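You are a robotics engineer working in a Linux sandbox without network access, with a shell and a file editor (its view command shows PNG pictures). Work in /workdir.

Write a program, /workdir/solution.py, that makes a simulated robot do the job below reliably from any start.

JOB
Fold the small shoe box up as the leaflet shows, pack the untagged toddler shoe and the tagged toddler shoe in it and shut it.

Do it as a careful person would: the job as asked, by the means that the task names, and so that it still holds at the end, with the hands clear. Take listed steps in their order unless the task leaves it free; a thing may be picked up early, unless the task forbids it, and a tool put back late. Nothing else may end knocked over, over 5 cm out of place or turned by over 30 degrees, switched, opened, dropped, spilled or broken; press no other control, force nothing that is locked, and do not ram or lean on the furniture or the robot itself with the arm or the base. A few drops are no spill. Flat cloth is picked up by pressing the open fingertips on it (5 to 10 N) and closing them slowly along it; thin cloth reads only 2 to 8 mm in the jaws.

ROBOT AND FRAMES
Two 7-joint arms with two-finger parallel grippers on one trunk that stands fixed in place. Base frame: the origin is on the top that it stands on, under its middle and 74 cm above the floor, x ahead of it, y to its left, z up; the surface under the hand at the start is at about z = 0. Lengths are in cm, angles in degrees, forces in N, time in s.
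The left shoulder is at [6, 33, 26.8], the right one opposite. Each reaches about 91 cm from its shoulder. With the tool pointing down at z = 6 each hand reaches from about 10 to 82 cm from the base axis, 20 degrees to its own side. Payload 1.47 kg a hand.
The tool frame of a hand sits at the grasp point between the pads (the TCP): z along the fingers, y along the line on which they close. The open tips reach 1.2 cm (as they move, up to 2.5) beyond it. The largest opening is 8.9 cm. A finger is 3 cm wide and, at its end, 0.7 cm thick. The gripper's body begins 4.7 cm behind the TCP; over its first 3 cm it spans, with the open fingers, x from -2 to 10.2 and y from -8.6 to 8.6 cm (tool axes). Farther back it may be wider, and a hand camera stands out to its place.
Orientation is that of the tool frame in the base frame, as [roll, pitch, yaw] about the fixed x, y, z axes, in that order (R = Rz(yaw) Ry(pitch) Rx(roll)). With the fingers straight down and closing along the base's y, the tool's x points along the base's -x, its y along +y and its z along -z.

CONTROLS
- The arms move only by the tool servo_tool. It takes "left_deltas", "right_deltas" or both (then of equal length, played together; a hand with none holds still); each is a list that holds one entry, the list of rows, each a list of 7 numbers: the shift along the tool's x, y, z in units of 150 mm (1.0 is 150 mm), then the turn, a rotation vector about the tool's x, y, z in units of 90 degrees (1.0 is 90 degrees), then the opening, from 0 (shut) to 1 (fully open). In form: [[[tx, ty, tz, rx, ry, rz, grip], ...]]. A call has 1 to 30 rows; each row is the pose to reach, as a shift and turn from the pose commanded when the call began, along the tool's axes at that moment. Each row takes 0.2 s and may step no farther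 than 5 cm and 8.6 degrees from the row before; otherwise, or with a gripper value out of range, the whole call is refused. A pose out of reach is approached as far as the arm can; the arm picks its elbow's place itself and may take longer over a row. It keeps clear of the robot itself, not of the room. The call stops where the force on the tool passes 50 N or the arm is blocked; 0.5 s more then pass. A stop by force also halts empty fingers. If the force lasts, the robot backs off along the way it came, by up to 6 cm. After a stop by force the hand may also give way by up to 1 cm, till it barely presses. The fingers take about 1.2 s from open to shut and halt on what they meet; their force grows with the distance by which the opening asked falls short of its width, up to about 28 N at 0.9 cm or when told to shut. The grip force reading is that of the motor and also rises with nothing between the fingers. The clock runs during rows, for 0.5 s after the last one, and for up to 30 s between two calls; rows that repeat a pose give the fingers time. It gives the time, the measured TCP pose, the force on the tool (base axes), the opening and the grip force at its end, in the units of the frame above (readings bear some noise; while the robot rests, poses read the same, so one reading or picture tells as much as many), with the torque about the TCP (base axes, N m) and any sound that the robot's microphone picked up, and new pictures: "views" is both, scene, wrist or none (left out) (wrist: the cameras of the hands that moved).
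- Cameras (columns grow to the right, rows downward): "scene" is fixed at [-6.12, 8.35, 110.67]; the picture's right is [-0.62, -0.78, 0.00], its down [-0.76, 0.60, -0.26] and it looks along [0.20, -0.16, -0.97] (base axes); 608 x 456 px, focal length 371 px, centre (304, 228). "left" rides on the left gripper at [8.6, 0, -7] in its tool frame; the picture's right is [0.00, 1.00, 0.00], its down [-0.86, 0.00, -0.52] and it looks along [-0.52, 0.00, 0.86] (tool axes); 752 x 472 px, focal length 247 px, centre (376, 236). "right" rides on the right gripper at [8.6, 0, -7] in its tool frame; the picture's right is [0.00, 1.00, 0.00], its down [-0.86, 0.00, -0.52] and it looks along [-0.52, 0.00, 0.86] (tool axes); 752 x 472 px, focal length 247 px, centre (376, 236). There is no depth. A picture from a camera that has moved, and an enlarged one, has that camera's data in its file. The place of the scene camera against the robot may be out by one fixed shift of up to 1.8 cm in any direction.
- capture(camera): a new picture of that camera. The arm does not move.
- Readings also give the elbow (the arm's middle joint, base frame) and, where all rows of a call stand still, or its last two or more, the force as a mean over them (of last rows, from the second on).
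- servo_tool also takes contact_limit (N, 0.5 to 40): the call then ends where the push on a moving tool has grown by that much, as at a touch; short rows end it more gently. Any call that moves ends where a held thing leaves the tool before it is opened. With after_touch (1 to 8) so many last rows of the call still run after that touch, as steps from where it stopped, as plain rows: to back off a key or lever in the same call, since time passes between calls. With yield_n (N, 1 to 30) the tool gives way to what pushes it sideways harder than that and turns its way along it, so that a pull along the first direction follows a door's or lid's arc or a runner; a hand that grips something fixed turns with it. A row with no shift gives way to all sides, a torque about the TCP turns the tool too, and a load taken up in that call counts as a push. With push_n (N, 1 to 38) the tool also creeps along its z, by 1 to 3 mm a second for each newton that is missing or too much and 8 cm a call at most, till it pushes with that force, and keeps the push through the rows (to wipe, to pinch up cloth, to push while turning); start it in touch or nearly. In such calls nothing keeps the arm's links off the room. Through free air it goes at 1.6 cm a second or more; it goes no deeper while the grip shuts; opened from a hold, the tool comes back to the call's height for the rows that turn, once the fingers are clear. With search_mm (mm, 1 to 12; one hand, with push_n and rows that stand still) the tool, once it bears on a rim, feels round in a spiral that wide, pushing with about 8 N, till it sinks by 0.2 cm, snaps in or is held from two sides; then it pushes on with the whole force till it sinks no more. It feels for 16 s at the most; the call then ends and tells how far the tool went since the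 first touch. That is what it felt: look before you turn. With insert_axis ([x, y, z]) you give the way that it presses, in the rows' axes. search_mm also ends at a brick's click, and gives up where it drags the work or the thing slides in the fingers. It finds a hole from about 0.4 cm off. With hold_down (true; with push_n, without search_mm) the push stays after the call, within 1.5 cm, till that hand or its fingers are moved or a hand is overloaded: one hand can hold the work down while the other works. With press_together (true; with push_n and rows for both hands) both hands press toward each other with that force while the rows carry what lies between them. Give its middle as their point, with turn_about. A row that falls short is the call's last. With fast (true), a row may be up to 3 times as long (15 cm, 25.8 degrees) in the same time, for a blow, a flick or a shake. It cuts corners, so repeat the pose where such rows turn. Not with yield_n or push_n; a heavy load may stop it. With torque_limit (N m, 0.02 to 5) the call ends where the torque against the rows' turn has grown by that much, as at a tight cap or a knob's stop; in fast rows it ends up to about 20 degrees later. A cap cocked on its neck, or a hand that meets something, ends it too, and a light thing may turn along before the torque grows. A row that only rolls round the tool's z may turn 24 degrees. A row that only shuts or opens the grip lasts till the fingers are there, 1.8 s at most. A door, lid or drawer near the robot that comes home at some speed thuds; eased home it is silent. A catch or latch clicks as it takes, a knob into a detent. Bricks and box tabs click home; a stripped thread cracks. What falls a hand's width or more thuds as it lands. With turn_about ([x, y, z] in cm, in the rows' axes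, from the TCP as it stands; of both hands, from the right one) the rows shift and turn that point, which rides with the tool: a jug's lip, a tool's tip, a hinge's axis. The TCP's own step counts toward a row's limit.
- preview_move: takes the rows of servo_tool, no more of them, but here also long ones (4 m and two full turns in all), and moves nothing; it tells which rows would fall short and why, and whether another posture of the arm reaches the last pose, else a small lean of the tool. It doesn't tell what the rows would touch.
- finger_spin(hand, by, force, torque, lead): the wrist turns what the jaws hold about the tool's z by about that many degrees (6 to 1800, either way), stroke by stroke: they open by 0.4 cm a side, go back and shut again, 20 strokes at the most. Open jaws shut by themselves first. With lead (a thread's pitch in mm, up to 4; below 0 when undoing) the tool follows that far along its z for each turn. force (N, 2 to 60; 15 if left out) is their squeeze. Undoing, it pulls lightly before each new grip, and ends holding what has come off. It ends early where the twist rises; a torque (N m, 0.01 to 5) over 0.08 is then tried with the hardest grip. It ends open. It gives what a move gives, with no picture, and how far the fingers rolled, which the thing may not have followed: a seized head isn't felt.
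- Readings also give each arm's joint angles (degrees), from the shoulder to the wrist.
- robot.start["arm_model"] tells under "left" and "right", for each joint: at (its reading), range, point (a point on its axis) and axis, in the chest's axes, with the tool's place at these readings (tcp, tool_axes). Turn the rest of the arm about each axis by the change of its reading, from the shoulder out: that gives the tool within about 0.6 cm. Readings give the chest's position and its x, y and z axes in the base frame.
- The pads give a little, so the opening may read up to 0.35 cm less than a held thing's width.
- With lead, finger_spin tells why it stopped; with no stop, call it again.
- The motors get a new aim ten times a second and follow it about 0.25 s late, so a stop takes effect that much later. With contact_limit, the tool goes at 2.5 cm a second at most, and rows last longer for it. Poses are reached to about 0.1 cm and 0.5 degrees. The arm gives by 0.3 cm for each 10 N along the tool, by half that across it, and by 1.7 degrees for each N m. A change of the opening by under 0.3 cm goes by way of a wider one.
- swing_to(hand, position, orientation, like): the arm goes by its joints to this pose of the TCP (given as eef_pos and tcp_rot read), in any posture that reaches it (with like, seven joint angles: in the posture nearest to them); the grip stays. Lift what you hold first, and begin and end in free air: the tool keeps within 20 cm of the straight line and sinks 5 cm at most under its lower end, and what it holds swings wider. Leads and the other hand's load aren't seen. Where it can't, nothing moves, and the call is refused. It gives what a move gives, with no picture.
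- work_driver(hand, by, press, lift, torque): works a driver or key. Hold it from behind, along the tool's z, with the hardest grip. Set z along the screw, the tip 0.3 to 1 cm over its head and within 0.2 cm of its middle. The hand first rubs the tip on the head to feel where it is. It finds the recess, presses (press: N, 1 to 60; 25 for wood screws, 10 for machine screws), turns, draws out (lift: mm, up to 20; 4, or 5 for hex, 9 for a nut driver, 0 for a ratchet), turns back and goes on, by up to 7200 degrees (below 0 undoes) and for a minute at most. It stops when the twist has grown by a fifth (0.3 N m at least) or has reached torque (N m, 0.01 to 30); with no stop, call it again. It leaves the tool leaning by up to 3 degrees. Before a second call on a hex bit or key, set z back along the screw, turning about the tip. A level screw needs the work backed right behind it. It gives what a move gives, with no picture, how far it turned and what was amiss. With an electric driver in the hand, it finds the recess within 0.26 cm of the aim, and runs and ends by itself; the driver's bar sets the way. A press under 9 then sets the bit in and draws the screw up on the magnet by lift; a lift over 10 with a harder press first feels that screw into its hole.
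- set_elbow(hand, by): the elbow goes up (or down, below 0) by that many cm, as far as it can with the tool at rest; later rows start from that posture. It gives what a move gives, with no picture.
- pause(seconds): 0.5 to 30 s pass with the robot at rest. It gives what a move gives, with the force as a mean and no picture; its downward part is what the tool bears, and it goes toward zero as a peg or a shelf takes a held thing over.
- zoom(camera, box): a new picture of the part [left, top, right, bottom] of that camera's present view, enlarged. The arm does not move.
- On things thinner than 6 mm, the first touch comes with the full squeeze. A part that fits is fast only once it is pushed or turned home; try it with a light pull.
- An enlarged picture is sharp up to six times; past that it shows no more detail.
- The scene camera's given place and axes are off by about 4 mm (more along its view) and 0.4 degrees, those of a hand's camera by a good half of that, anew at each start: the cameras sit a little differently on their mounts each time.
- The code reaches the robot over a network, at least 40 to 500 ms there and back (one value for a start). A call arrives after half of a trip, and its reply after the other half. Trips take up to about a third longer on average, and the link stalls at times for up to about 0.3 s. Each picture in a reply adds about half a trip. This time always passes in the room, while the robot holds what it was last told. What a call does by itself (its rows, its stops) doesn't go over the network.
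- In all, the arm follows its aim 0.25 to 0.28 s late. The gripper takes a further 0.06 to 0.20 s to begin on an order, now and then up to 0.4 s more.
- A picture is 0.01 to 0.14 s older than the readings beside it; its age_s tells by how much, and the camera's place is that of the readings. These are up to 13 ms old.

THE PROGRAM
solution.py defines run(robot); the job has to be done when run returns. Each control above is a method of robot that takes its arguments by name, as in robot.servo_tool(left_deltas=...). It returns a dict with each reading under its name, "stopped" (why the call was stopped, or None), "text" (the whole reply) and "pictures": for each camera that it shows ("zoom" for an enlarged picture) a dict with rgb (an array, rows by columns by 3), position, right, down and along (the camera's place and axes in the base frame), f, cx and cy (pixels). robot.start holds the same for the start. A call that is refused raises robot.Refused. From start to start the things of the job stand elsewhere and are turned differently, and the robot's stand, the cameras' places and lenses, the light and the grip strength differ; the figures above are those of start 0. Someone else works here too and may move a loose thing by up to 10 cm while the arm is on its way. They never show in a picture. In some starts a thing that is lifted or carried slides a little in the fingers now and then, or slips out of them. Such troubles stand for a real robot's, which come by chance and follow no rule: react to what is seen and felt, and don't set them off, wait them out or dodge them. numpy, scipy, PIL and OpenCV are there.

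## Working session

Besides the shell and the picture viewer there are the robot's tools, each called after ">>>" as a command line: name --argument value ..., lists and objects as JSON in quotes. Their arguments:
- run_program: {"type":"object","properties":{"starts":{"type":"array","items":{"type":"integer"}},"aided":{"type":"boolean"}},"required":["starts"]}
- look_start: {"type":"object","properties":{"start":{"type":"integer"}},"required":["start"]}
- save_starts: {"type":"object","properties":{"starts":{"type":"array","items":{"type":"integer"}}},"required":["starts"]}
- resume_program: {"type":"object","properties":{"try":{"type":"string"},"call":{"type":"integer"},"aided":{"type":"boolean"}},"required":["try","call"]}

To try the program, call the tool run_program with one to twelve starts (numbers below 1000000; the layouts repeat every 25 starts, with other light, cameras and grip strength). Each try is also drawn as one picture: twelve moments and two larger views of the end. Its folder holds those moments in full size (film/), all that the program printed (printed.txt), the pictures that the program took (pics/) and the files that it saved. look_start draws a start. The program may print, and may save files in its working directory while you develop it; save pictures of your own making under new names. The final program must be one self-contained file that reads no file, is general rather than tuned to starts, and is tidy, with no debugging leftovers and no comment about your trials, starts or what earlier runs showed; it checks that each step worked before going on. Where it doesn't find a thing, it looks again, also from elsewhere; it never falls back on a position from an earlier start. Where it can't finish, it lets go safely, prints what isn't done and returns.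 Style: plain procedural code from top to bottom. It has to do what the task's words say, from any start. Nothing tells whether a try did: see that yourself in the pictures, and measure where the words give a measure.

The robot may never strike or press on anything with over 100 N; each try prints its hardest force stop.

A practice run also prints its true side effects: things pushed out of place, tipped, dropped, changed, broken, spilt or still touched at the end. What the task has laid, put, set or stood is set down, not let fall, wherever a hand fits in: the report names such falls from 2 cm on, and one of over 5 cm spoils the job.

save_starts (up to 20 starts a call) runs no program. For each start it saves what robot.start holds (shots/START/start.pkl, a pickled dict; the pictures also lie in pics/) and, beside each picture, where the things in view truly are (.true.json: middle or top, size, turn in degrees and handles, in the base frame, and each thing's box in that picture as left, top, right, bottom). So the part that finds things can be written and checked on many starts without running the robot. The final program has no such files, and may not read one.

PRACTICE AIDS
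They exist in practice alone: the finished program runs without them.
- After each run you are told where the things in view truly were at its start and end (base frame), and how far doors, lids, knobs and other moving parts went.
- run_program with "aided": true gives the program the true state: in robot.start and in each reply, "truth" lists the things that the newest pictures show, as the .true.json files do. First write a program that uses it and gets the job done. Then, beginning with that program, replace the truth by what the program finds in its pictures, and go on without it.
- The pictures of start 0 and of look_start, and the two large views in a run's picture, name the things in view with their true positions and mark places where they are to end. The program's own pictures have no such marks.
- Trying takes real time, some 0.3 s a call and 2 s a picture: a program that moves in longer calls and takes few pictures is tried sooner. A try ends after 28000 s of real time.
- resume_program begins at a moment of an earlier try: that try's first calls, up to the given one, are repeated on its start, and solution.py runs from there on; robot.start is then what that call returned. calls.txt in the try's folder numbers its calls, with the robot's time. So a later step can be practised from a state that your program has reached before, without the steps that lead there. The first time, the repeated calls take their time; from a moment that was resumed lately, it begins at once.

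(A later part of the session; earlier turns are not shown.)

```bash
cd /workdir/dev; cat c_steps.py
```

```text
# ---------------------------------------------------------------- hand poses in the box frame

def lowest(R):
    """The lowest corner of the shut fingertips."""
    return A(-1.5 * np.sign(round(R[2, 0], 3)), -.7 * np.sign(round(R[2, 1], 3)), TIP)


def press_options(away, *spots):
    """Shut fingertips holding the card down at spots (u, v, lean of the hand away from the work)."""
    d, out = A(*away, 0), []
    for u, v, lean in spots:
        for x in (d, np.cross(Z, d), -np.cross(Z, d)):
            R = frame(-Z * cos(lean) - d * sin(lean), x)
            q = pose((u, v, 0), R, 0, lowest(R))
            out.append((q, [raised(q), q]))
    return out


def edge_options(crease, way, length):
    """The narrow side of the upright fingers against a flap's edge, r from its crease and z high."""
    out = []
    for roll in (1, -1):
        def at(r, z, R=frame(-Z, roll * A(*way, 0)), on=A(-1.5 * roll, 0, TIP)):
            return pose(A(*crease, z) + A(*way, 0) * r, R, 0, on)
        out.append((at, [at(length + .8, 10), at(length + .8, 0), at(-4.3, .8), at(0, 10)]))
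    return out


def ear_pose(s, a, R, z=1.6):
    r = np.interp(a, (40, 90, 110, 150), (4.3, 3, 3, 3.8))
    n = A(s * sin(a), -cos(a), 0)
    return pose(A(7.8 * s, -5.65, z) + r * A(s * cos(a), sin(a), 0) + n * (.1 + abs(n[0]) + 1.5 * abs(n[1])), R)


def ear_options(s):
    out = []
    for R in [frame((-s * sin(12), 0, -cos(12)), x) for x in (Y, -Y)]:
        start = pose((11.8 * s, -12.2, 1.6), R)
        out.append((R, [raised(start), start, ear_pose(s, 90, R), ear_pose(s, 180, R)]))
    return out


def front_holds(s, short=0):
    """Jaws on the half of the front wall away from side s, keeping it so far short of upright."""
    R = rot(X, short) @ frame((s * sin(20), 0, -cos(20)), -s * X)
    q = pose((-3.2 * s, -7.3, 3.1), R, .85)
    return [(pose((-3.2 * s, -5.65 - 2.2 * sin(short), 2.2), R), [raised(q, 6), q])]


def flap_pose(s, R, a, g=0):
    return pose((s * (8 + 6.7 * cos(a)), -1.5, 3 + 6.7 * sin(a) + a / 400), R, g)


def flap_options(s):
    return [(flap_pose(s, R, 0), [raised(q, 6), q, flap_pose(s, R, 78), raised(flap_pose(s, R, 45), 8)])
            for R in [frame(-Z, -Y), frame(-Z, Y)][:1 + (s > 0)] for q in [raised(flap_pose(s, R, 0, .7), .8)]]


def prop_pose(s, a, R, clear=0):
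    """The fingertips on the upper edge of a back ear, with the back wall raised by a."""
    return pose(A(7.75 * s, 5.7, .09) + rot(X, a) @ A(1.5 * clear * s, 5.7 + clear, 2), R, 0, A(1.5, 0, TIP))


def prop_options(s):
    return [(R, [raised(prop_pose(s, 0, R, 1.5), 7), *[prop_pose(s, a, R) for a in (0, 45, 90)]])
            for out, front in ((8, 0), (0, 15)) for R in [frame((-s * sin(out), sin(front), -1), -Y)]]


def jaw_pose(s, u, z, gap, lean=0):
    """Jaws across a side wall and leaning to the front, the low corner of the inner fingertip at u, z."""
    R = frame((-s * sin(lean), sin(26), -cos(26)), -Y)
    return pose((s * u, .5, z), R, gap / OPEN, A(1.5, s * (gap / 2 + .35), tip(gap / OPEN)))


ROLL = ((18.5, 14, 8.8, 10), (18.5, 6, 8.8, 10), (15, 5.2, 8.8, 10), (13, 6.5, 8.8, 10), (10.6, 7.7, 8.8, 13), (8.5, 8, 8.8, 18), (7.2, 7.6, 8.8, 22),
        (6.6, 7.3, 3.8, 22), (4.5, 6.7, 3.8, 22), (4.5, 5, 3.6, 12), (4.8, 3, 3.2, 4), (5.1, 1.6, 3, 0))


def roll_options(s):
    return [(s, [jaw_pose(s, *ROLL[k]) for k in (0, 1, 6, 11)])]


def first_roll_options(s):
    q, keys = front_handle(4 * s, s)
    return [(q, keys + roll_options(s)[0][1])]


def front_handle(u, s):
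    """Jaws over the front wall; they close from beside it, since it may lean out."""
    R = frame(-Z, s * X)
    q = pose((u, -7.3, 3.3), R, 1)
    return pose((u, -5.7, 3.3), R), [raised(q, 6), q]


def wing_handles(s):
    return [(pose((7.25 * s, 18.3 - lean / 25, 1.3), R), [raised(q, 7), q]) for lean in (20, -20) for x in (Y, -Y)
            for R in [frame((0, -sin(lean), -cos(lean)), x)] for q in [pose((7.1 * s, 18.3 - lean / 25, 1.3), R, .35)]]


def side_handles(s, leans=(15, 25)):
    """Jaws over a finished side wall."""
    return [(pose((7.75 * s, -2, 3), R), [raised(q, 6), q]) for lean in leans
            for R in [frame((0, sin(lean), -cos(lean)), -Y)] for q in [pose((7.75 * s, -2, 3), R, .45)]]


def shoe_grips():
    """Jaws across the heel half of a shoe, in a frame whose first axis runs from its toe to its heel."""
    return [pose((2.5, 0, 3.1), frame((-sin(lean), 0, -cos(lean)), x), .38) for lean in (0, 18, -18, 33, -35) for x in (X, -X)]


def packing_pose(q, heel, v, z, roll):
    """The hand that holds a shoe by the grip q over the floor of the box, rolled away from the lid."""
    B = rot(X, roll) @ rot(Z, 90 - 90 * heel)
    return A(0, v, .2 + z + 2 * sin(roll)) + B @ q[0], B @ q[1], 0


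def packing_options(q, first):
    path = ((-8, 16, 8), (-3, 8, 10), (-1, 2.5, 12), (3, .8, 15), (3.1, 0, 15)) if first else ((-8, 16, 8), (-3, 8, 10), (-2.4, 5, 7), (-2.4, .8, 4), (-2.4, 0, 3))
    return [((q, keys), [(*k[:2], .5) for k in keys[::2]]) for heel in (1, -1) for keys in [[packing_pose(q, heel, *k) for k in path]]]


def lid_pose(R, a, r=8.8, clear=0):
    """The shut fingertips on the outside of the lid, which stands at a from the table behind the box."""
    n = A(0, sin(a), -cos(a))
    half = abs(R[1, 0]) * 1.5 + abs(R[1, 1]) * .7
    return pose(A(0, 6.1 + half * min(1, (180 - a) / 20), 6.55) + r * A(0, cos(a), sin(a)) + n * (.1 + clear), R)


def lid_options():
    return [(R, [raised(lid_pose(R, 50, clear=2), 9), *[lid_pose(R, a) for a in (50, 100, 180)]]) for R in [frame(-Z, x) for x in (X, -X, Y)]]


FRONT_HANDLES = [front_handle(u, s) for u in (-4, 0, 4) for s in (1, -1)]


# ---------------------------------------------------------------- basic moves

def rest(h):
    transfer(h, (A(28, np.sign(SHOULDER[h][1]) * 24, 34), frame(-Z, X), S[h][2]))


def approach(way):
    h, what, keys, swivel = way
    transfer(h, world(keys[0]), swivel)
    go(h, world(keys[0]), hold=1, sync=True)
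    return h, what


def bear_down(h, push=None):
    push = push or (12 if width(h) > .1 else 20)
    for _ in range(4):
        missing = push - force(h)[2]
        if missing > 3:
            go(h, (S[h][0] - missing / 30 * Z,), v=.25, hold=2)


def press(way):
    if way[2][0][2]:
        h, q = pinch(way)
    else:
        h, q = approach(way)
        go(h, world(raised(q, .8)), hold=1, sync=True)
        go(h, world(q), v=.25, hold=2)
    bear_down(h)


def unpress(h):
    if width(h) > .12:
        S[h] = *measured(h), 0
        grip(h, .3)
    lift(h, 3)
    lift(h, 7)


def catch_edge(way, outward, length):
    """Set the finger against a flat flap's edge. Gives the radius at which it bears firmly enough to lift it."""
    h, local = approach(way)

    def at(r, z):
        return world(local(r, z))
    go(h, at(length + .8, .6), hold=1, sync=True)
    go(h, at(length + .6, .2), v=.2, hold=1, sync=True)
    for r in length - .5 - .35 * np.arange(4):
        for low in (-.06, 0, .04):
            if go(h, at(r + .9, low + .04), at(r + .5, low), at(r, low), at(r, .45), v=.15, hold=3):
                break
            go(h, at(r + 1.1, .2), v=.3, hold=1, sync=True)
            bear_down(other(h))
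        push = force(h) @ rot(Z, S['place'][2]) @ A(*outward, 0)
        if push > 2.5:
            break
        go(h, at(r + .9, .4), at(r + .6, 0), v=.4)
    return h, at, r + (push - 5.5) / 15


def fold_over(how, outward, length, top, r=4.3):
    """Fold a flat flap right over, so that it springs back to about upright."""
    press(how['aid'])
    h, at, edge = catch_edge(how['work'], outward, length)

    def arc(r, a):
        return at(r * cos(a), r * sin(a))
    bear_down(other(h))
    go(h, *[arc(edge + a / 250, a) for a in range(10, 46, 5)], v=.25, hold=2)
    go(h, at(length + .8, .75 * length), at(length + .8, .3), at(length + .4, .15), v=1.5, hold=1)
    go(h, at(length - .4, .15), at(.92 * length - .45, .17 * length), at(.86 * length - .3, .3 * length), v=.25, hold=1)
    go(h, *[arc(r, a) for a in np.linspace(42, top, 13)], v=.8, hold=16)
    go(h, arc(r, 140), arc(r + .3, 110), arc(r + 1.5, 70), at(2, 9), v=1.5, hold=1, sync=True)
    unpress(other(h))


def sweep_ear(how, s, top=172):
    pinch(how['aid'])
    h, R = approach(how['work'])
    go(h, world(how['work'][2][1]), v=2, hold=1, sync=True)
    go(h, *[world(ear_pose(s, a, R)) for a in range(-20, 91, 10)], v=.8, hold=1)
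    go(h, *[world(ear_pose(s, a, R)) for a in np.linspace(100, top, 8)], v=.8, hold=6)
    go(h, *[world(ear_pose(s, a, R)) for a in (150, 130, 110, 90, 70)], world(raised(ear_pose(s, 70, R))), v=1.5, hold=1, sync=True)
    unpress(other(h))


def raise_flap(how, s):
    """Take a side flap by its upright inner wall and swing the outer wall up; it springs back to half open."""
    pinch(how['aid'])
    h, q = pinch(how['work'])
    go(h, *[world(flap_pose(s, q[1], a)) for a in range(0, 79, 6)], v=.5, hold=8)
    go(h, *[world(flap_pose(s, q[1], a)) for a in (65, 55, 45)], v=.8, hold=1)
    grip(h, .6)
    lift(h, 8)
    unpress(other(h))


def raise_back(how, s):
    b, q = pinch(how['work'])
    h, R = approach(how['aid'])
    go(h, world(prop_pose(s, 0, R, 1.5)), v=1.5, hold=1)
    go(h, world((prop_pose(s, 0, R)[0] + 1.2 * Y, R, 0)), world(prop_pose(s, 0, R)), v=.4, hold=1)
    for part in ((10, 20, 30), (40, 50, 60), (70, 80, 90)):
        go(h, *[world(prop_pose(s, a, R)) for a in part], v=.4, hold=1)
    go(h, world((prop_pose(s, 90, R)[0] - 1.1 * Y, R, 0)), v=.3, hold=2)
    bear_down(h, 14); rep('down', h, 'scene ' + b)
    grip(b, .35)
    lift(b, 7)


def roll_wall(way, s):
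    """Roll the inner wall over the ears, close the jaws on it and press the tabs home with the palm."""
    h, clicks = way[0], S['clicks']
    approach((h, s, roll_options(s)[0][1], way[3]))

    def at(*k):
        return world(jaw_pose(s, *k))
    go(h, at(*ROLL[1]), v=2, hold=1)
    go(h, *[at(*k) for k in ROLL[2:7]], v=.6, hold=1)
    go(h, *[at(*k) for k in ROLL[7:9]], v=.4, hold=2)
    go(h, *[at(*k) for k in ROLL[9:]], v=.5, hold=1)
    go(h, at(7.25, 1.3, .5), v=.2, hold=4)
    for z in np.arange(.5, -1, -.3):
        go(h, at(7.25, z, .5), v=.15, hold=2)
        if force(h)[2] > (20 if S['clicks'] > clicks + 1 else 30):
            break
    rep('pressed %.1f clicks %d' % (z, S['clicks'] - clicks), h, 'scene ' + h)
    go(h, at(7.25, 1.1, .5), at(6.4, 1.5, 2.2), v=.3, hold=2)
    go(h, (S[h][0] - 8 * S[h][1][:, 2],), v=2, hold=1)
    unpress(other(h))
    return S['clicks'] > clicks


def shut_lid(how):
    h, R = approach(how['work'])
    go(h, world(lid_pose(R, 50, clear=2)), world(lid_pose(R, 50)), v=2, hold=1)
    for part in (range(55, 121, 5), range(125, 146, 5), (150, 155), (160, 165), (170, 175), (180,), (182,)):
        go(h, *[world(lid_pose(R, a)) for a in part], v=.6, hold=2); rep('lid %d ' % part[-1] + sound(), h, 'scene ' + h)
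        if force(h)[2] > 12:
            break
    bear_down(h, 10); rep('pressed ' + sound(), h, 'scene ' + h)
    go(h, (S[h][0] + 5 * Z,), v=.5)
    lift(h, 7)


def legs(start, ends, n=15):
    """Straight ways of the box from one place to others."""
    d = np.c_[ends[:, :2] - start[:2], wrap(ends[:, 2] - start[2])]
    return start + d[:, None] * np.linspace(0, 1, n)[:, None]


def drag_room(options, start, ends):
    """Margin of dragging the box from start to each of the ends, and the way of the hand for it."""
    path = legs(start, ends).reshape(-1, 3)
    card = card_room(path, card_points(S['fold'])).reshape(len(ends), -1)
    limit = card.min(1) - min(card[0, 0] - 1, 0)
    best, how = np.full(len(ends), -99.), np.empty(len(ends), object)
    for h in HANDS:
        for q, keys in options:
            P, R = placed(path, q[0][None], q[1][None])
            for swivel in (0, -30, 30):
                m = np.minimum(limit, path_room(h, P.reshape(len(ends), -1, 3), R.reshape(len(ends), -1, 3, 3), keys[0][2], swivel)[0])
                up = m > best
                best[up], how[up] = m[up], dict(work=(h, q, keys, swivel))
    return best, how


def pinch(way):
    h, q = approach(way)
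    go(h, world(way[2][1]), v=2, hold=1)
    go(h, world((q[0] + (way[2][1][0] - q[0]) / 4, q[1], .2)), v=.2, hold=1)
    go(h, world(q), hold=3)
    return h, q


def drag(way, end):
    rest(other(way[0]))
    h, q = pinch(way)
    go(h, *[world(q, place) for place in legs(S['place'], end[None])[0]], v=1.5, w=4, hold=1)
    S['place'] = end
    grip(h, .35)
    lift(h, 7)


def route(steps, handles):
    """Drags that take the box to where the first of the steps can be done, and as many after it as may be."""
    room = card_room(PLACES, steps[0][0])
    places = PLACES[room > min(0, room.max() - .5)]
    m = judge(steps[0], places)[0]
    k = np.argsort(-m - np.arange(len(m)) % 7 * .01)[:400]
    k = k[m[k] >= min(0, m.max() - .3)]
    places, m = places[k], np.minimum(m[k], 2)
    later, going = 0, m
    for step in steps[1:]:
        going = np.clip(judge(step, places)[0], 0, np.maximum(going, 0))
        later = later + going / 4
    room, drags = drag_room(handles, S['place'], places)
    score = np.minimum(m, room + .5) + later * (room > 0) - np.abs(np.diff(legs(S['place'], places, 2), axis=1))[:, 0] @ (.01, .01, .002)
    k = np.argmax(score)
    best = min(m[k], room[k] + .5), [(drags[k], places[k])]
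    if best[0] < min(.7, m.max() - .3):
        stops = PLACES[card_room(PLACES, card_points(S['fold'])) > 0]
        stops = stops[::len(stops) // 400 + 1]
        first, drags = drag_room(handles, S['place'], stops)
        k = np.argsort(-first)[:max(20, (first > .5).sum())]
        stops, first, drags = stops[k], first[k], drags[k]
        for k in np.argsort(-m - later)[:100:7]:
            second, more = drag_room(handles, places[k], stops)
            both = np.minimum(np.minimum(first, second) + .5, m[k])
            j = np.argmax(both)
            if both[j] > best[0] + .2:
                best = both[j], [(drags[j], stops[j]), (more[j], places[k])]
    return best


def arrange(steps, handles):
    """The ways of the two hands for the first of the steps, after moving the box if there is no room."""
    for _ in range(4):
        m, how = judge(steps[0], S['place'][None])
        if m[0] > .5:
            break
        margin, drags = route(steps, handles)
        print('route %.1f > %.1f' % (m[0], margin), [d[1] for d in drags])
        if margin < m[0] + .5:
            break
        drag(drags[0][0]['work'], drags[0][1])
        look()
    else:
        m, how = judge(steps[0], S['place'][None])
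    if m[0] < -1.5:
        raise Stuck('no room to work on the box')
    print('margin', m, *[(w[0], w[3]) for w in how[0].values() if w])
    for h in HANDS:
        rest(h)
    return how[0]
```

```bash
cd /workdir/dev; cat d_seq.py z_debug.py e29.py off.py t5.py t6.py m2.sh o.sh
```

```text
def stages():
    """(name, fold when done, step, what to do)"""
    F = {'front': 84}
    out = [('front', 76, lambda: (card_points(F, {'front': 150}), edge_options((-3, -5.7), (0, -1), 6.3), press_options((0, 1), (-3, 16, 15))),
            lambda how: fold_over(how, (0, -1), 6.3, 154))]
    for s in (1, -1):
        out.append((('front ear', s), 80, lambda s=s: (card_points(F), ear_options(s), front_holds(s, 5)), lambda how, s=s: sweep_ear(how, s)))
    for s in (1, -1):
        out.append((('back ear', s), 84, lambda s=s: (card_points(F), edge_options((7.8 * s, 8.3), (s, 0), 5.4), press_options((-s, 0), (-13 * s, 4, 0), (-5 * s, 8.3, 22), (-13 * s, 4, 15))),
                    lambda how, s=s: fold_over(how, (s, 0), 5.4, 160, 3.8)))
    G = {**F, 'tuck': 90, ('wing', 1): 90, ('wing', -1): 90}
    out.append(('tuck', 88, lambda G=G: (card_points(F, G), edge_options((0, 23.27), (0, 1), 6.1), press_options((0, -1), (0, 13.6, 25), (0, 13.6, 32))),
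                lambda how: fold_over(how, (0, 1), 6.1, 170)))
    for s in (1, -1):
        out.append((('wing', s), 88, lambda s=s, G=G: (card_points(F, G), edge_options((7.25 * s, 17.9), (s, 0), 5.7), press_options((-1, 0), (-11, 18.5, 0), (-11, 18.5, 15)) if s > 0 else wing_handles(1)),
                    lambda how, s=s: fold_over(how, (s, 0), 5.7, 164, 3.8)))
    for s in (1, -1):
        H = {**G, ('inner', s): 90}
        out.append((('inner', s), 70, lambda s=s, G=G, H=H: (card_points(G, H), edge_options((14.7 * s, -2.3), (s, 0), 6.65), front_holds(s)), lambda how, s=s: fold_over(how, (s, 0), 6.65, 160)))
        out.append((('outer', s), 20, lambda s=s, H=H: (card_points(H), flap_options(s), front_holds(s)), lambda how, s=s: raise_flap(how, s)))
        H = {**G, ('inner', s): 45, ('outer', s): 40}
        if s > 0:
            out.append((('top', s), 80, lambda H=H: (card_points(*[{**H, 'back': a, 'lid': b} for a, b in ((0, 0), (15, 0), (45, -23), (90, -23))]), first_roll_options(1), prop_options(-1)), first_side))
            G = {**G, 'back': 87, 'lid': -25, ('outer', s): 90, ('top', s): 90, ('inner', s): 90}
        else:
            out.append((('top', s), 80, lambda H=H: (card_points(H), roll_options(-1), side_handles(1)), second_side))
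    return out


def first_side(how):
    raise_back(how, -1)
    S['fold'].update(back=90, lid=-23)
    roll_wall(how['work'], 1)


def second_side(how):
    press(how['aid'])
    roll_wall(how['work'], -1)


import json
np.set_printoptions(precision=2, suppress=True, linewidth=200)
_call, _go = call, go
KEY = {'front wall': 'front', 'back wall': 'back', 'lid': 'lid', 'tuck flap': 'tuck'}
for _s, _n in ((1, 'right '), (-1, 'left ')):
    for _a, _b in (('front ear',) * 2, ('back ear',) * 2, ('lid wing', 'wing'), ('outer wall', 'outer'), ('wall top', 'top'), ('inner wall', 'inner')): KEY[_n + _a] = _b, _s
ALL = {}; SEEN = {}
def note(r):
    for o in r.get('truth', []) or []:
        k = o['name'].replace('small shoe box ', ''); S['truth'][k] = ALL[k] = o
def sound(): return ' '.join(l for l in S['reply']['text'].split('\n') if 'sound' in l.lower() or 'click' in l)
def truth_room(wall=59):
    T = [ALL[k] for k in ('box leaflet', 'tagged toddler shoe', 'untagged toddler shoe') if k in ALL and k not in S.get('packed', ())]
    true_room(T + [dict(centre=[54.7, wall - 17.5, 7.3], yaw=-92, size=[18, 14, 14.7])], wall)
def truth_fold():
    S['fold'].update({KEY[k]: o['now'] for k, o in S['truth'].items() if k in KEY})
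def call(name, **kw):
    r = _call(name, **kw); S['n'] = S.get('n', 0) + 1; note(r)
    with open('log.jsonl', 'a') as f: f.write(json.dumps({'n': S['n'], 'name': name, 'kw': kw, 'r': {k: v for k, v in r.items() if k not in ('pictures',)}}, default=lambda o: np.asarray(o).tolist()) + '\n')
    return r
def go(h, *path, **kw):
    ok = _go(h, *path, **kw)
    if not ok and 'contact_limit' not in kw:
        r = S['reply']; print('  !', S['n'], h, (r['stopped'] or '')[:90], measured(h)[0], force(h), ' '.join(l[-110:] for l in r['text'].split('\n') if 'out of reach' in l))
    return ok
def init(robot):
    S.update(robot=robot, reply=robot.start, truth={}, n=0, clicks=0, load=None, model=robot.start.get('arm_model') or MODEL); note(robot.start); S.setdefault('fold', {})
    for h in HANDS: S[h] = *measured(h), min(1., width(h) / OPEN) * (width(h) > .3)
def look(cam='scene left right'):
    S['truth'] = {}
    for c in cam.split(): call('capture', camera=c)
    T = S['truth']; c = np.array(T['small shoe box']['centre'], float); num = 0
    for k, q in (('tuck flap', 23.27j), ('lid', 12.17j), ('back wall', 5.7j), ('front wall', -5.7j), ('left outer wall', -8.05), ('right outer wall', 8.05), ('left wall top', -14.45), ('right wall top', 14.45)):
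        if k in T and abs(T[k]['pivot'][2]) < .25: d = T[k]['pivot'] - c; num += complex(d[0], d[1]) * np.conj(q)
    S['place'] = A(*c[:2], np.degrees(np.angle(num)) if num else T['small shoe box']['yaw']); truth_fold(); rep('look', shown=True)
def here(h):
    p, R = measured(h); return rot(Z, S['place'][2]).T @ (p + R[:, 2] * tip(min(1, width(h) / OPEN)) - S['place'] * (1, 1, 0))
def short(k): return ''.join(w[0] for w in k.split()) if k != 'lid' else 'lid'
def rep(tag, h=None, look=None, shown=False):
    s = '%3d %s' % (S['n'], tag)
    if h: s += ' p%s F%s w%.2f' % (here(h).round(2), (force(h) @ rot(Z, S['place'][2])).round(1), width(h))
    if look:
        S['truth'] = {}
        for c in look.split(): call('capture', camera=c)
    if look or shown:
        b = S['truth'].get('small shoe box', {})
        now = {short(k): o['now'] for k, o in sorted(S['truth'].items()) if 'now' in o}; now['box'] = A(*b.get('centre', (0, 0, 0)), b.get('yaw', 0) / 3)
        ch = {k: v for k, v in now.items() if np.abs(v - SEEN.get(k, 0)).max() > (.25 if k == 'box' else 1.5)}; SEEN.update(ch)
        s += ' ' + ' '.join('box%s %s' % (b.get('centre'), b.get('yaw')) if k == 'box' else '%s=%.0f' % (k, v) for k, v in ch.items())
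    print(s.replace('  ', ' '))
def true_room(T, wall):
    def rect(o):
        d = (GRID - o['centre'][:2]) @ rot(Z, o['yaw'])[:2, :2]
        return (np.abs(d) <= A(*o['size'][:2]) / 2).all(-1)
    set_room([(distances(rect(o)), o['centre'][2] + o['size'][2] / 2) for o in T] + [(60.5 - GRID[..., 0], 200)]); S['wall'] = wall
def room10():
    true_room([dict(centre=[48.7, -33.7, 13.3], yaw=-96, size=[42, 19.3, 26.5]), dict(centre=[54.7, 41.5, 11], yaw=-92, size=[18, 14, 7.3]),
               dict(centre=[35.4, 30.7, 2.6], yaw=63, size=[4.6, 11.6, 5.1]), dict(centre=[19.4, -31.1, 2.6], yaw=52, size=[4.6, 11.6, 5.1])], 59)
MODEL = {'left': {'at': [29.89, 9.88, 11.12, 99.28, -2.01, 71.02, -138.5], 'range': [[-175.0, 175.0], [-116.0, 118.0], [-175.0, 175.0], [-3.0, 181.0], [-175.0, 175.0], [-95.0, 178.0], [-175.0, 175.0]], 'point': [[6.0, 33.0, 0.0], [6.0, 33.0, 0.0], [10.36, 30.49, 28.87], [14.26, 27.09, 27.98], [40.58, 4.16, 24.17], [40.58, 4.16, 24.17], [46.27, -0.88, 14.47]], 'axis': [[0.0, 0.0, -1.0], [0.4983, 0.867, 0.0], [-0.1488, 0.0855, -0.9852], [0.6537, 0.756, -0.0331], [-0.7082, 0.6266, 0.3252], [0.6627, 0.7489, 0.0], [0.0, 0.0, 1.0]], 'slides': [False, False, False, False, False, False, False], 'tcp': [46.27, -0.88, -0.51], 'tool_axes': [[-1.0, 0.0, 0.0], [0.0, 1.0, 0.0], [0.0, 0.0, -1.0]]}, 'right': {'at': [-87.65, -14.83, -1.04, 124.34, -0.28, 70.49, 91.44], 'range': [[-175.0, 175.0], [-116.0, 118.0], [-175.0, 175.0], [-3.0, 181.0], [-175.0, 175.0], [-95.0, 178.0], [-175.0, 175.0]], 'point': [[6.0, -33.0, 0.0], [6.0, -33.0, 0.0], [5.69, -25.51, 28.33], [5.81, -30.58, 29.67], [6.64, -65.44, 25.54], [6.64, -65.44, 25.54], [6.83, -73.04, 15.84]], 'axis': [[0.0, 0.0, 1.0], [0.9992, 0.041, 0.0], [-0.0105, 0.2557, 0.9667], [0.9997, 0.0234, 0.0046], [0.0237, -0.9423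, -0.334], [0.9997, 0.0251, 0.0], [0.0, 0.0, -1.0]], 'slides': [False, False, False, False, False, False, False], 'tcp': [6.83, -73.04, 0.86], 'tool_axes': [[-1.0, -0.0001, 0.0], [-0.0001, 1.0, 0.0], [0.0, 0.0, -1.0]]}}
def val(name):
    F=S['fold']
    if name[0]=='inner': return F.get(name,0)+F.get(('top',name[1]),0)+99*(F.get(('outer',name[1]),0)>20)
    if name[0]=='top': return min(F.get((k,name[1]),0) for k in ('outer','top','inner'))
    return F.get(name,0)
def work(todo):
    for i,(name,least,step,do) in enumerate(todo):
        for attempt in range(2):
            if val(name)>=least: break
            print('>',name,S['n'])
            do(arrange([t[2]() for t in todo[i:i+3]],FRONT_HANDLES)); look()
def pack(name,first):
    o=ALL[name]; at=A(*o['centre'][:2],o['yaw']-90); S['packed']=(*S.get('packed',()),name); truth_room()
    picks={h:[(m[0],w) for m,_,w in ways(h,at[None],[(q,[raised((*q[:2],.8),12),(*q[:2],.8)]) for q in shoe_grips()])] for h in HANDS}
    top=max(m for h in HANDS for m,_ in picks[h]); print('pick margin',top)
    good={h:{id(w[1]):w for m,w in sorted(picks[h],key=lambda t:t[0]) if m>min(1,top-.3)} for h in HANDS}
    how=arrange([(card_points(S['fold']),{h:[o for w in good[h].values() for o in packing_options(w[1],first)] for h in HANDS},[])],FRONT_HANDLES)
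    h,(q,path),_,swivel=how['work']; _,_,keys,sw=good[h][id(q)]; print(h,q[1][:,2],q[1][:,0])
    transfer(h,world(keys[0],at),sw); go(h,world(keys[0],at),hold=1,sync=True); f0=force(h)
    go(h,world(keys[1],at),v=2,hold=1); go(h,world((*q[:2],.42),at),v=.2); grip(h,0,3); print('held',width(h))
    S['load']=h; lift(h,18); grip(h,0,5); print('weight',force(h)-f0,width(h)); call('capture',camera=h)
    transfer(h,world(path[0]),swivel)
    for k in path[1:]:
        go(h,world(k),v=1,hold=2,loaded=True); rep('in',h)
    rep('set',h,'scene '+h); grip(h,(width(h)+.9)/OPEN,3); S['load']=None; rep('open',h,'scene '+h)
    go(h,(S[h][0]-4*S[h][1][:,2],),v=1); go(h,world((*path[1][:2],None)),world((*path[0][:2],None)),v=2,hold=1,sync=True); look()
    o=ALL[name]; print(rot(Z,S['place'][2]).T@(A(*o['centre'])-S['place']*(1,1,0)),wrap(o['yaw']-S['place'][2]),o['tilt'])
def run(robot):
    init(robot); room10(); F=S['fold']; look()
    work(stages())
    pack('untagged toddler shoe',True); pack('tagged toddler shoe',False)
    shut_lid(arrange([(card_points(F),lid_options(),[])],FRONT_HANDLES)); look(); call('pause',seconds=10); look()
import glob,time
WALL={0:49,8:49,12:49,1:59,10:59}
def truth(n):
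    T={}
    for f in glob.glob('/workdir/shots/%d/pics/*.true.json'%n):
        d=json.load(open(f)); d=d if isinstance(d,list) else [v for v in d.values() if isinstance(v,list)][0]
        for o in d: T[o['name'],tuple(o.get('centre',()))]=o
    return list(T.values())
def layout(n,shoes=True):
    T=truth(n); wall=WALL.get(n,69)
    things=[o for o in T if 'size' in o and 'centre' in o and 'goal' not in o['name'] and ('leaflet' in o['name'] or (shoes and 'toddler' in o['name']))]
    if n==0: things.append(dict(centre=[48,-40,13.3],yaw=-90,size=[42,19.3,26.5]))
    things.append(dict(centre=[54.7,wall-17.5,7.3],yaw=-92,size=[18,14,14.7]))
    true_room(things,wall); S['model']=MODEL; S['left']=S['right']=(0,0,0)
    b=[o for o in T if o['name']=='small shoe box'][0]; S['place']=A(*b['centre'][:2],b['yaw'])
NAMES='tip linkL linkR bodyL bodyR body2L body2R block cam bracket wrist flange C f25 f50 f75 elbow upper'.split()
def why(way,place):
    h,_,keys,sw=way; P,R=placed(place[None],A(*[q[0] for q in keys]),A(*[q[1] for q in keys]))
    m,roll,b=reach(h,P,R,max(q[2] for q in keys),sw); b=b[0]; out=[]
    for n,g in (('loose',gap(b,'loose')-RADII),('room',gap(b)-RADII),('obase',(base_gap(b,other(h))-RADII)[:,:14]),('osh',(norm(b-SHOULDER[other(h)]-4*Z)[...,0]-14.5-RADII)[:,:14])):
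        k,j=np.unravel_index(g.argmin(),g.shape)
        if g.min()<2: out.append('%s-%s@%d %.1f'%(n,NAMES[j],k,g.min()))
    D=norm(b[:,12]-SHOULDER[h])[:,0]
    if D.min()<16.5 or D.max()>61.5: out.append('D %.1f %.1f'%(D.min(),D.max()))
    r=np.abs(np.degrees(np.unwrap(roll[0]))).max()
    if r>160: out.append('roll %.0f'%r)
    if S['wall']-12-b[:,16,1].max()<2: out.append('wall')
    return b,out
def explain(how,place):
    b,o=why(how['work'],place); s='%s%d %s'%(how['work'][0][0],how['work'][3],o)
    if how['aid']:
        b2,o2=why(how['aid'],place); d=norm(b[:,1:,None]-b2[-1,1:][None,None])[...,0]-RADII[1:,None]-RADII[1:]; k,i,j=np.unravel_index(d.argmin(),d.shape)
        s+=' | aid%d %s | apart %.1f %s-%s@%d'%(how['aid'][3],o2,d.min(),NAMES[i+1],NAMES[j+1],k)
    return s
def survey(name,step,n):
    pl=PLACES[card_room(PLACES,step[0])>-.5]; m,how=judge(step,pl); k=np.argmax(m)
    print(n,name,len(pl),(m>0).sum(),(m>1).sum(),'best %.1f'%m[k],pl[k],'yaws',np.unique(pl[m>0,2]//30*30).astype(int), explain(how[k],pl[k]) if how[k] and m[k]<1.5 else '')
    return pl,m
exec(open('/workdir/dev/d_seq.py').read())
for n in (10,0,3,5,6):
    layout(n); S['fold']={'front':84}
    for name,_,step,_ in stages():
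        t=time.time(); survey(str(name),step(),n)
for n in range(13):
    layout(n,False); out=[]
    for o in truth(n):
        if 'toddler' in o['name'] and 'goal' not in o['name'] and 'yaw' in o:
            at=A(*o['centre'][:2],o['yaw']-90)
            out.append('%s'%at+' '.join('%s %.1f(%d)'%(h[0],max(M),sum(m>.5 for m in M)) for h in HANDS for M in [[m[0] for m,_,w in ways(h,at[None],[(q,[raised((*q[:2],.8),12),(*q[:2],.8)]) for q in shoe_grips()])]]))
    print(n,*sorted(set(out)))
#!/bin/bash
cd /workdir/dev; cat a_base.py b_plan.py c_steps.py d_seq.py z_debug.py "$@" > /workdir/solution.py; python3 -m py_compile /workdir/solution.py
#!/bin/bash
cd /workdir/dev; cat a_base.py b_plan.py c_steps.py d_seq.py z_debug.py off.py "$@" > /tmp/o.py; python3 /tmp/o.py
```

>>> resume_program --try "041_start10" --call 386 --aided true

```text
start 10: the program ran to its end; ended at 1500 s after 442 calls; force stops 4, the hardest at 63 N; side effects: toddler left was dropped, not set down; untagged toddler shoe was let fall 5 cm into its place; picture: runs/050_start10/film.png
truly, at the start (base frame, cm): small shoe box middle [17.3, 7.3, 0.1], turned -100.0 degrees; untagged toddler shoe middle [35.4, 30.7, 2.6], turned 63.0 degrees; small shoe box inside top [17.7, 7.3, 0.2], turned -100.0 degrees; tagged toddler shoe middle [19.4, -31.1, 2.6], turned 52.0 degrees; small shoe box tuck flap middle [43.0, 2.8, 0.1], turned to -0.0 degrees (shut 90.0, open 0.0); small shoe box right lid wing middle [33.1, -5.3, 0.1], turned to 0.0 degrees (shut 90.0, open 0.0); small shoe box lid middle [34.7, 4.3, 0.1], turned to -0.0 degrees (shut 90.0, open 0.0); box leaflet middle [48.7, -33.7, 13.3], turned -96.0 degrees; small shoe box right back ear middle [24.1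, -4.4, 0.1], turned to 0.0 degrees (shut 90.0, open 0.0); small shoe box left lid wing middle [36.5, 13.7, 0.1], turned to 0.0 degrees (shut 90.0, open 0.0); packed blue carton middle [54.7, 41.5, 11.0], turned -92.0 degrees; small shoe box back wall middle [26.1, 5.8, 0.1], turned to -0.0 degrees (shut 90.0, open 0.0); small shoe box left back ear middle [27.7, 16.0, 0.1], turned to 0.0 degrees (shut 90.0, open 0.0); packed blue carton middle [54.5, 42.0, 3.7], turned -87.0 degrees; small shoe box left inner wall middle [20.5, 25.2, 0.1], turned to 0.0 degrees (shut 90.0, open 0.0); small shoe box right outer wall middle [15.3, -3.8, 0.1], turned to -0.0 degrees (shut 90.0, open 0.0)
truly, at the end (base frame, cm): small shoe box middle [40.4, 8.2, 0.1], turned 18.0 degrees; untagged toddler shoe middle [41.4, 6.7, 2.8], turned -48.0 degrees; tagged toddler shoe middle [44.1, 5.9, 6.9], turned -73.0 degrees; small shoe box tuck flap middle [41.5, 4.8, 15.7], turned to 38.3 degrees (shut 90.0, open 0.0); small shoe box lid middle [39.5, 10.8, 10.8], turned to 45.3 degrees (shut 90.0, open 0.0); small shoe box left lid wing middle [33.2, 6.7, 9.3], turned to 88.8 degrees (shut 90.0, open 0.0); small shoe box right lid wing middle [47.0, 11.3, 9.3], turned to 88.7 degrees (shut 90.0, open 0.0); small shoe box left wall top middle [32.9, 5.7, 6.5], turned to 88.9 degrees (shut 90.0, open 0.0); small shoe box right wall top middle [47.9, 10.7, 6.5], turned to 85.4 degrees (shut 90.0, open 0.0); small shoe box back wall middle [38.5, 13.9, 3.3], turned to 84.1 degrees (shut 90.0, open 0.0); small shoe box right back ear middle [46.7, 14.0, 3.4], turned to 89.7 degrees (shut 90.0, open 0.0); small shoe box right inner wall middle [47.6, 10.6, 3.4], turned to 93.9 degrees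 (shut 90.0, open 0.0); small shoe box left outer wall middle [32.7, 5.6, 3.3], turned to 89.6 degrees (shut 90.0, open 0.0); small shoe box right outer wall middle [48.1, 10.7, 3.3], turned to 89.6 degrees (shut 90.0, open 0.0); small shoe box front wall middle [42.2, 2.7, 3.3], turned to 89.4 degrees (shut 90.0, open 0.0); box leaflet middle [48.7, -33.7, 13.3], turned -96.0 degrees
truly, parts that move: small shoe box tuck flap turns from 90 (shut) to 0 (open) degrees: -0 at the start, -0 to 172 on the way, 38.3 at the end; small shoe box right lid wing turns from 90 (shut) to 0 (open) degrees: 0 at the start, 0 to 165 on the way, 88.7 at the end; small shoe box lid turns from 90 (shut) to 0 (open) degrees: -0 at the start, -32.6 to 79.9 on the way, 45.3 at the end; small shoe box right back ear turns from 90 (shut) to 0 (open) degrees: 0 at the start, 0 to 91.3 on the way, 89.7 at the end; small shoe box left lid wing turns from 90 (shut) to 0 (open) degrees: 0 at the start, -0.1 to 164.7 on the way, 88.8 at the end; small shoe box back wall turns from 90 (shut) to 0 (open) degrees: -0 at the start, -0.1 to 90.1 on the way, 84.1 at the end; small shoe box left back ear turns from 90 (shut) to 0 (open) degrees: 0 at the start, 0 to 100.2 on the way, 89.9 at the end; small shoe box left inner wall turns from 90 (shut) to 0 (open) degrees: 0 at the start, -0.1 to 150.6 on the way, 90.4 at the end
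te 0.5 > 0.5 [array([40., 12., 50.])]
margin [0.46] ('right', 0) ('left', 0)
333 pressed -0.4 clicks 2 p[-7.57 1.68 1.24] F[-5.5 -0.2 21.1] w0.64 lbe=90 liw=92 low=90 lwt=88 box[40.6, 12.2, 0.2] 49.0
343 look riw=94 rwt=86
pick margin 3.0
margin [3.] ('left', 0)
left [-0.54  0.   -0.84] [ 0.84  0.   -0.54]
held 3.13
weight [-0.61 -0.23 -0.21] 3.13
360 in p[-2.49 -3.52 11.64] F[-0. -0.5 -0.6] w3.13
361 in p[-2.7 -2.36 7.53] F[ 1.1 -1.1 28. ] w3.13
  ! 362 left stopped in row 6 (left hand): the force on the tool passed its limit at 55 N (the readings [38.51  8.09  9.65] [-2.1  0.5  3.7] 
362 in p[-3.02 -0.7  7.62] F[-1.  1.9 3.7] w3.13
  ! 363 left stopped in row 5 (left hand): the force on the tool passed its limit at 63 N (the readings [38.4   8.07  9.65] [-1.3 -0.3  4.3] 
363 in p[-3.12 -0.62 7.61] F[-1.1 0.8 4.3] w3.13
363 set p[-3.12 -0.62 7.61] F[-1.1 0.8 4.3] w3.13 llw=92 lid=17 tf=104 box[38.5, 13.3, 0.1] 26.0
366 open p[-3.15 -0.64 7.68] F[-0.2 -0.1 0.4] w4.01 lid=14
373 look 
[ 0.68 -2.23  2.8 ] -70.34849999043223 0
pick margin 0.3921022328313164
margin [3.] ('right', 0)
right [-0.54  0.   -0.84] [-0.84 -0.    0.54]
held 3.06
weight [ 0.34  0.99 -0.65] 3.06
392 in p[-2.46 -3.59 11.6 ] F[-0. -0.2 -0.7] w3.06
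393 in p[-2.46 -2.81 8.68] F[ 0.6 -1.4 3.3] w3.06
  ! 394 right stopped in row 5 (right hand): the force on the tool passed its limit at 52 N (the reading [36.68 10.08 10.29] [-0.3  1.2  1. ] 
394 in p[-1.69 -1.78 8.27] F[0.3 1.2 1. ] w3.06
  ! 395 right stopped in row 5 (right hand): the force on the tool passed its limit at 50 N (the reading [36.73  9.88  9.98] [ 0.  -0.7  0.5] 
395 in p[-1.69 -2.06 7.99] F[-0.3 -0.6 0.5] w3.15
395 set p[-1.69 -2.06 7.99] F[-0.3 -0.6 0.5] w3.15 llw=89 tf=126 box[38.0, 14.8, 0.1] 17.0
398 open p[-1.75 -2.05 7.96] F[ 0.2 -0.3 0.2] w4.04 llw=87 lid=11
405 look llw=82 tf=104
[ 2.69 -3.54  6.6 ] -85.92916695258012 33
margin [3.] ('left', 0)
414 lid 120 p[-0.06 2.46 14.29] F[0.5 0.2 0.7] w0.03 lid=20 box[39.1, 11.8, 0.1] 20.0
417 lid 145 p[ 0.02 -0.33 11.72] F[-0.  0.3 0.6] w0.03 lwt=87 lid=23 box[40.1, 8.8, 0.1] 19.0
420 lid 155 p[ 0.13 -1.33 10.7 ] F[ 0.3 -0.5 5.5] w0.03 llw=85 lwt=89 lid=32
423 lid 165 p[-0.01 -1.89 9. ] F[-0.1 1.3 3.7] w0.03 llw=88 lid=49 tf=93
426 lid 175 p[ 0.04 -2.62 7.72] F[0.2 1.1 7.3] w0.03 lid=73 rlw=89 tf=46
429 lid 180 p[ 0.06 -2.8  7.36] F[-3.8 6. 17.8] w0.03 lid=80 tf=8
431 pressed p[ 0.06 -2.8  7.36] F[-3.8 6. 17.8] w0.03 tf=5
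438 look lid=45 tf=38 box[40.4, 8.2, 0.1] 18.0
442 look
```

View /workdir/runs/050_start10/film.png

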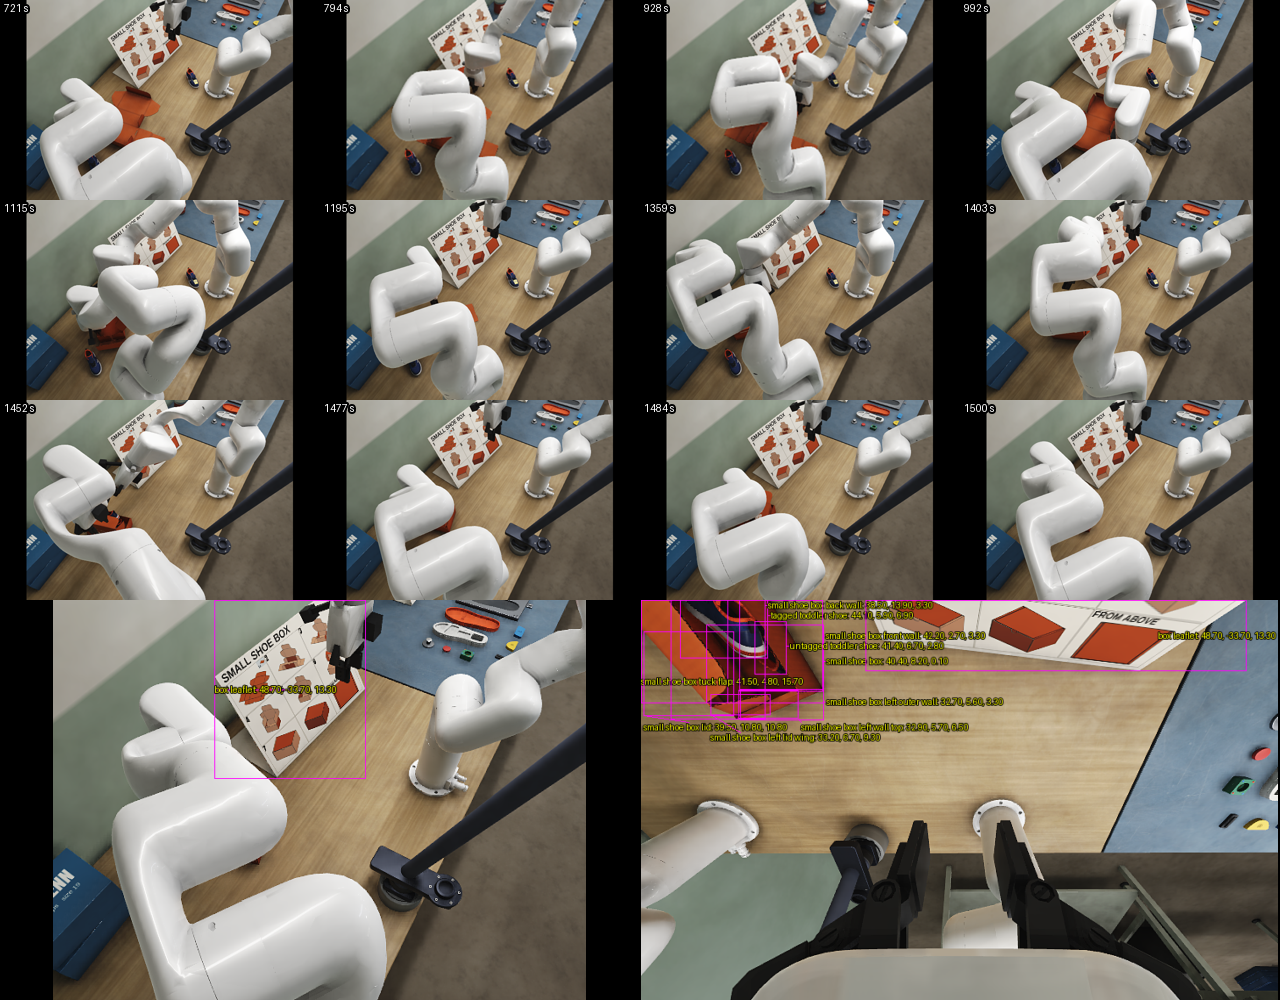

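```bash
cd /workdir; head -70 runs/050_start10/printed.txt | cut -c1-200; ls runs/050_start10/pics | tail -50; cat mont.py; cat lg.py
```

```text
 3 look fw=85 lbe=93 lfe=89 rbe=91 rfe=90 box[35.0, 13.9, 0.1] -170.0
> tuck 3
route -99.0 > 0.7 [array([  28.,   14., -170.])]
 16 look box[28.0, 14.0, 0.1] -170.0
margin [0.71] ('right', 0) ('left', 0)
 54 look tf=103
> ('wing', 1) 54
margin [2.13] ('right', 0) ('left', -30)
 83 look rlw=95 box[28.3, 14.0, 0.1] -170.0
> ('wing', -1) 83
margin [1.06] ('left', 0) ('right', 0)
113 look llw=95 rlw=90
> ('inner', 1) 113
margin [0.61] ('right', 30) ('left', 0)
142 look riw=87 rwt=3 box[28.7, 14.2, 0.1] -170.0
> ('outer', 1) 142
margin [1.13] ('right', 0) ('left', 0)
171 look riw=44 row=40 rwt=1
> ('top', 1) 171
route -99.0 > 2.0 [array([ 40.,  12., 130.])]
186 look box[40.0, 12.0, 0.1] 130.0
margin [1.68] ('left', 30) ('right', 0)
209 down p[-7.89 3.71 6.41] F[-3.3 2.7 13.5] w0.00 bw=90 fw=90 llw=129 lid=-32 box[40.2, 12.3, 0.1] 131.0
229 pressed -0.1 clicks 2 p[7.66 1.68 1.17] F[ 7.3 6.1 28.8] w0.68 bw=84 fw=85 lbe=94 llw=125 lid=-23 riw=92 row=90 rwt=88
238 look lbe=92 llw=95 lid=-17 rbe=90 rlw=95 tf=98 box[39.2, 11.9, 0.1] 126.0
> ('inner', -1) 238
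route -0.5 > 2.0 [array([40., 12., 50.])]
253 look fw=90 box[39.9, 11.9, 0.1] 50.0
margin [2.7] ('right', 0) ('left', 0)
280 look liw=86 lwt=5 box[40.2, 12.1, 0.1] 50.0
> ('outer', -1) 280
margin [1.7] ('right', 0) ('left', 0)
307 look liw=42 low=39 lwt=3
> ('top', -1) 307
route 0.5 > 0.5 [array([40., 12., 50.])]
margin [0.46] ('right', 0) ('left', 0)
333 pressed -0.4 clicks 2 p[-7.57 1.68 1.24] F[-5.5 -0.2 21.1] w0.64 lbe=90 liw=92 low=90 lwt=88 box[40.6, 12.2, 0.2] 49.0
343 look riw=94 rwt=86
pick margin 3.0
margin [3.] ('left', 0)
left [-0.54  0.   -0.84] [ 0.84  0.   -0.54]
held 3.13
weight [-0.61 -0.23 -0.21] 3.13
360 in p[-2.49 -3.52 11.64] F[-0. -0.5 -0.6] w3.13
361 in p[-2.7 -2.36 7.53] F[ 1.1 -1.1 28. ] w3.13
  ! 362 left stopped in row 6 (left hand): the force on the tool passed its limit at 55 N (the readings [38.51  8.09  9.65] [-2.1  0.5  3.7] 
362 in p[-3.02 -0.7  7.62] F[-1.  1.9 3.7] w3.13
  ! 363 left stopped in row 5 (left hand): the force on the tool passed its limit at 63 N (the readings [38.4   8.07  9.65] [-1.3 -0.3  4.3] 
363 in p[-3.12 -0.62 7.61] F[-1.1 0.8 4.3] w3.13
363 set p[-3.12 -0.62 7.61] F[-1.1 0.8 4.3] w3.13 llw=92 lid=17 tf=104 box[38.5, 13.3, 0.1] 26.0
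366 open p[-3.15 -0.64 7.68] F[-0.2 -0.1 0.4] w4.01 lid=14
373 look 
[ 0.68 -2.23  2.8 ] -70.34849999043223 0
pick margin 0.3921022328313164
margin [3.] ('right', 0)
right [-0.54  0.   -0.84] [-0.84 -0.    0.54]
held 3.06
weight [ 0.34  0.99 -0.65] 3.06
392 in p[-2.46 -3.59 11.6 ] F[-0. -0.2 -0.7] w3.06
393 in p[-2.46 -2.81 8.68] F[ 0.6 -1.4 3.3] w3.06
  ! 394 right stopped in row 5 (right hand): the force on the tool passed its limit at 52 N (the reading [36.68 10.08 10.29] [-0.3  1.2  1. ] 
394 in p[-1.69 -1.78 8.27] F[0.3 1.2 1. ] w3.06
  ! 395 right stopped in row 5 (right hand): the force on the tool passed its limit at 50 N (the reading [36.73  9.88  9.98] [ 0.  -0.7  0.5] 
395 in p[-1.69 -2.06 7.99] F[-0.3 -0.6 0.5] w3.15
395 set p[-1.69 -2.06 7.99] F[-0.3 -0.6 0.5] w3.15 llw=89 tf=126 box[38.0, 14.8, 0.1] 17.0
398 open p[-1.75 -2.05 7.96] F[ 0.2 -0.3 0.2] w4.04 llw=87 lid=11
405 look llw=82 tf=104
[ 2.69 -3.54  6.6 ] -85.92916695258012 33
margin [3.] ('left', 0)
414 lid 120 p[-0.06 2.46 14.29] F[0.5 0.2 0.7] w0.03 lid=20 box[39.1, 11.8, 0.1] 20.0
840_scene.json
840_scene.png
841_right.json
841_right.png
844_scene.json
844_scene.png
845_left.json
845_left.png
846_right.json
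846_right.png
856_scene.json
856_scene.png
857_left.json
857_left.png
859_scene.json
859_scene.png
860_left.json
860_left.png
862_scene.json
862_scene.png
863_left.json
863_left.png
865_scene.json
865_scene.png
866_left.json
866_left.png
868_scene.json
868_scene.png
869_left.json
869_left.png
871_scene.json
871_scene.png
872_left.json
872_left.png
873_scene.json
873_scene.png
874_left.json
874_left.png
877_scene.json
877_scene.png
878_left.json
878_left.png
879_right.json
879_right.png
881_scene.json
881_scene.png
882_left.json
882_left.png
883_right.json
883_right.png
import sys,glob,cv2,numpy as np
# mont.py [run] name[:x0,y0,x1,y1] ... -> m.png
a=sys.argv[1:]; d=sorted(glob.glob('/workdir/runs/*'))[-1]
if a[0].startswith('@'): d=glob.glob('/workdir/runs/%s_*'%a.pop(0)[1:])[0]
T=[]
for s in a:
    n,*c=s.split(':'); f=n if '/' in n else glob.glob(d+'/**/%s*.png'%n,recursive=True)[0]; im=cv2.imread(f)
    if c: x0,y0,x1,y1=map(int,c[0].split(',')); im=im[y0:y1,x0:x1]
    k=min(500/im.shape[1],380/im.shape[0]) if len(a)>1 else 1000/im.shape[1]; im=cv2.resize(im,None,fx=k,fy=k,interpolation=cv2.INTER_AREA if k<1 else cv2.INTER_CUBIC)
    cv2.putText(im,n[-14:],(4,14),0,.45,(255,255,0)); T.append(im)
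W=max(t.shape[1] for t in T); H=max(t.shape[0] for t in T); n=min(len(T),2 if len(T)<=4 else 3)
M=np.zeros((H*((len(T)+n-1)//n),W*n,3),np.uint8)
for i,t in enumerate(T): M[i//n*H:i//n*H+t.shape[0],i%n*W:i%n*W+t.shape[1]]=t
cv2.imwrite('/workdir/m.png',M)
import json,sys,glob,numpy as np
np.set_printoptions(precision=2,suppress=True,linewidth=200)
d=sorted(glob.glob('/workdir/runs/*'))[-1]
a,b=int(sys.argv[1]),int(sys.argv[2]); hs=sys.argv[3:] or ['left','right']
for l in map(json.loads,open(d+'/log.jsonl')):
    r=l['r']
    if a<=l['n']<=b and 'left_eef_pos' in r:
        print(l['n'],r['t'],''.join(k[0] for k in l['kw'] if 'delt' in k),*[('%s %s F%s w%s'%(r[h+'_eef_pos'],r[h+'_tcp_rot'],r.get(h+'_mean force',r[h+'_wrist_force']),r[h+'_width'])).replace(',','') for h in hs],(r['stopped'] or '')[:30])
```

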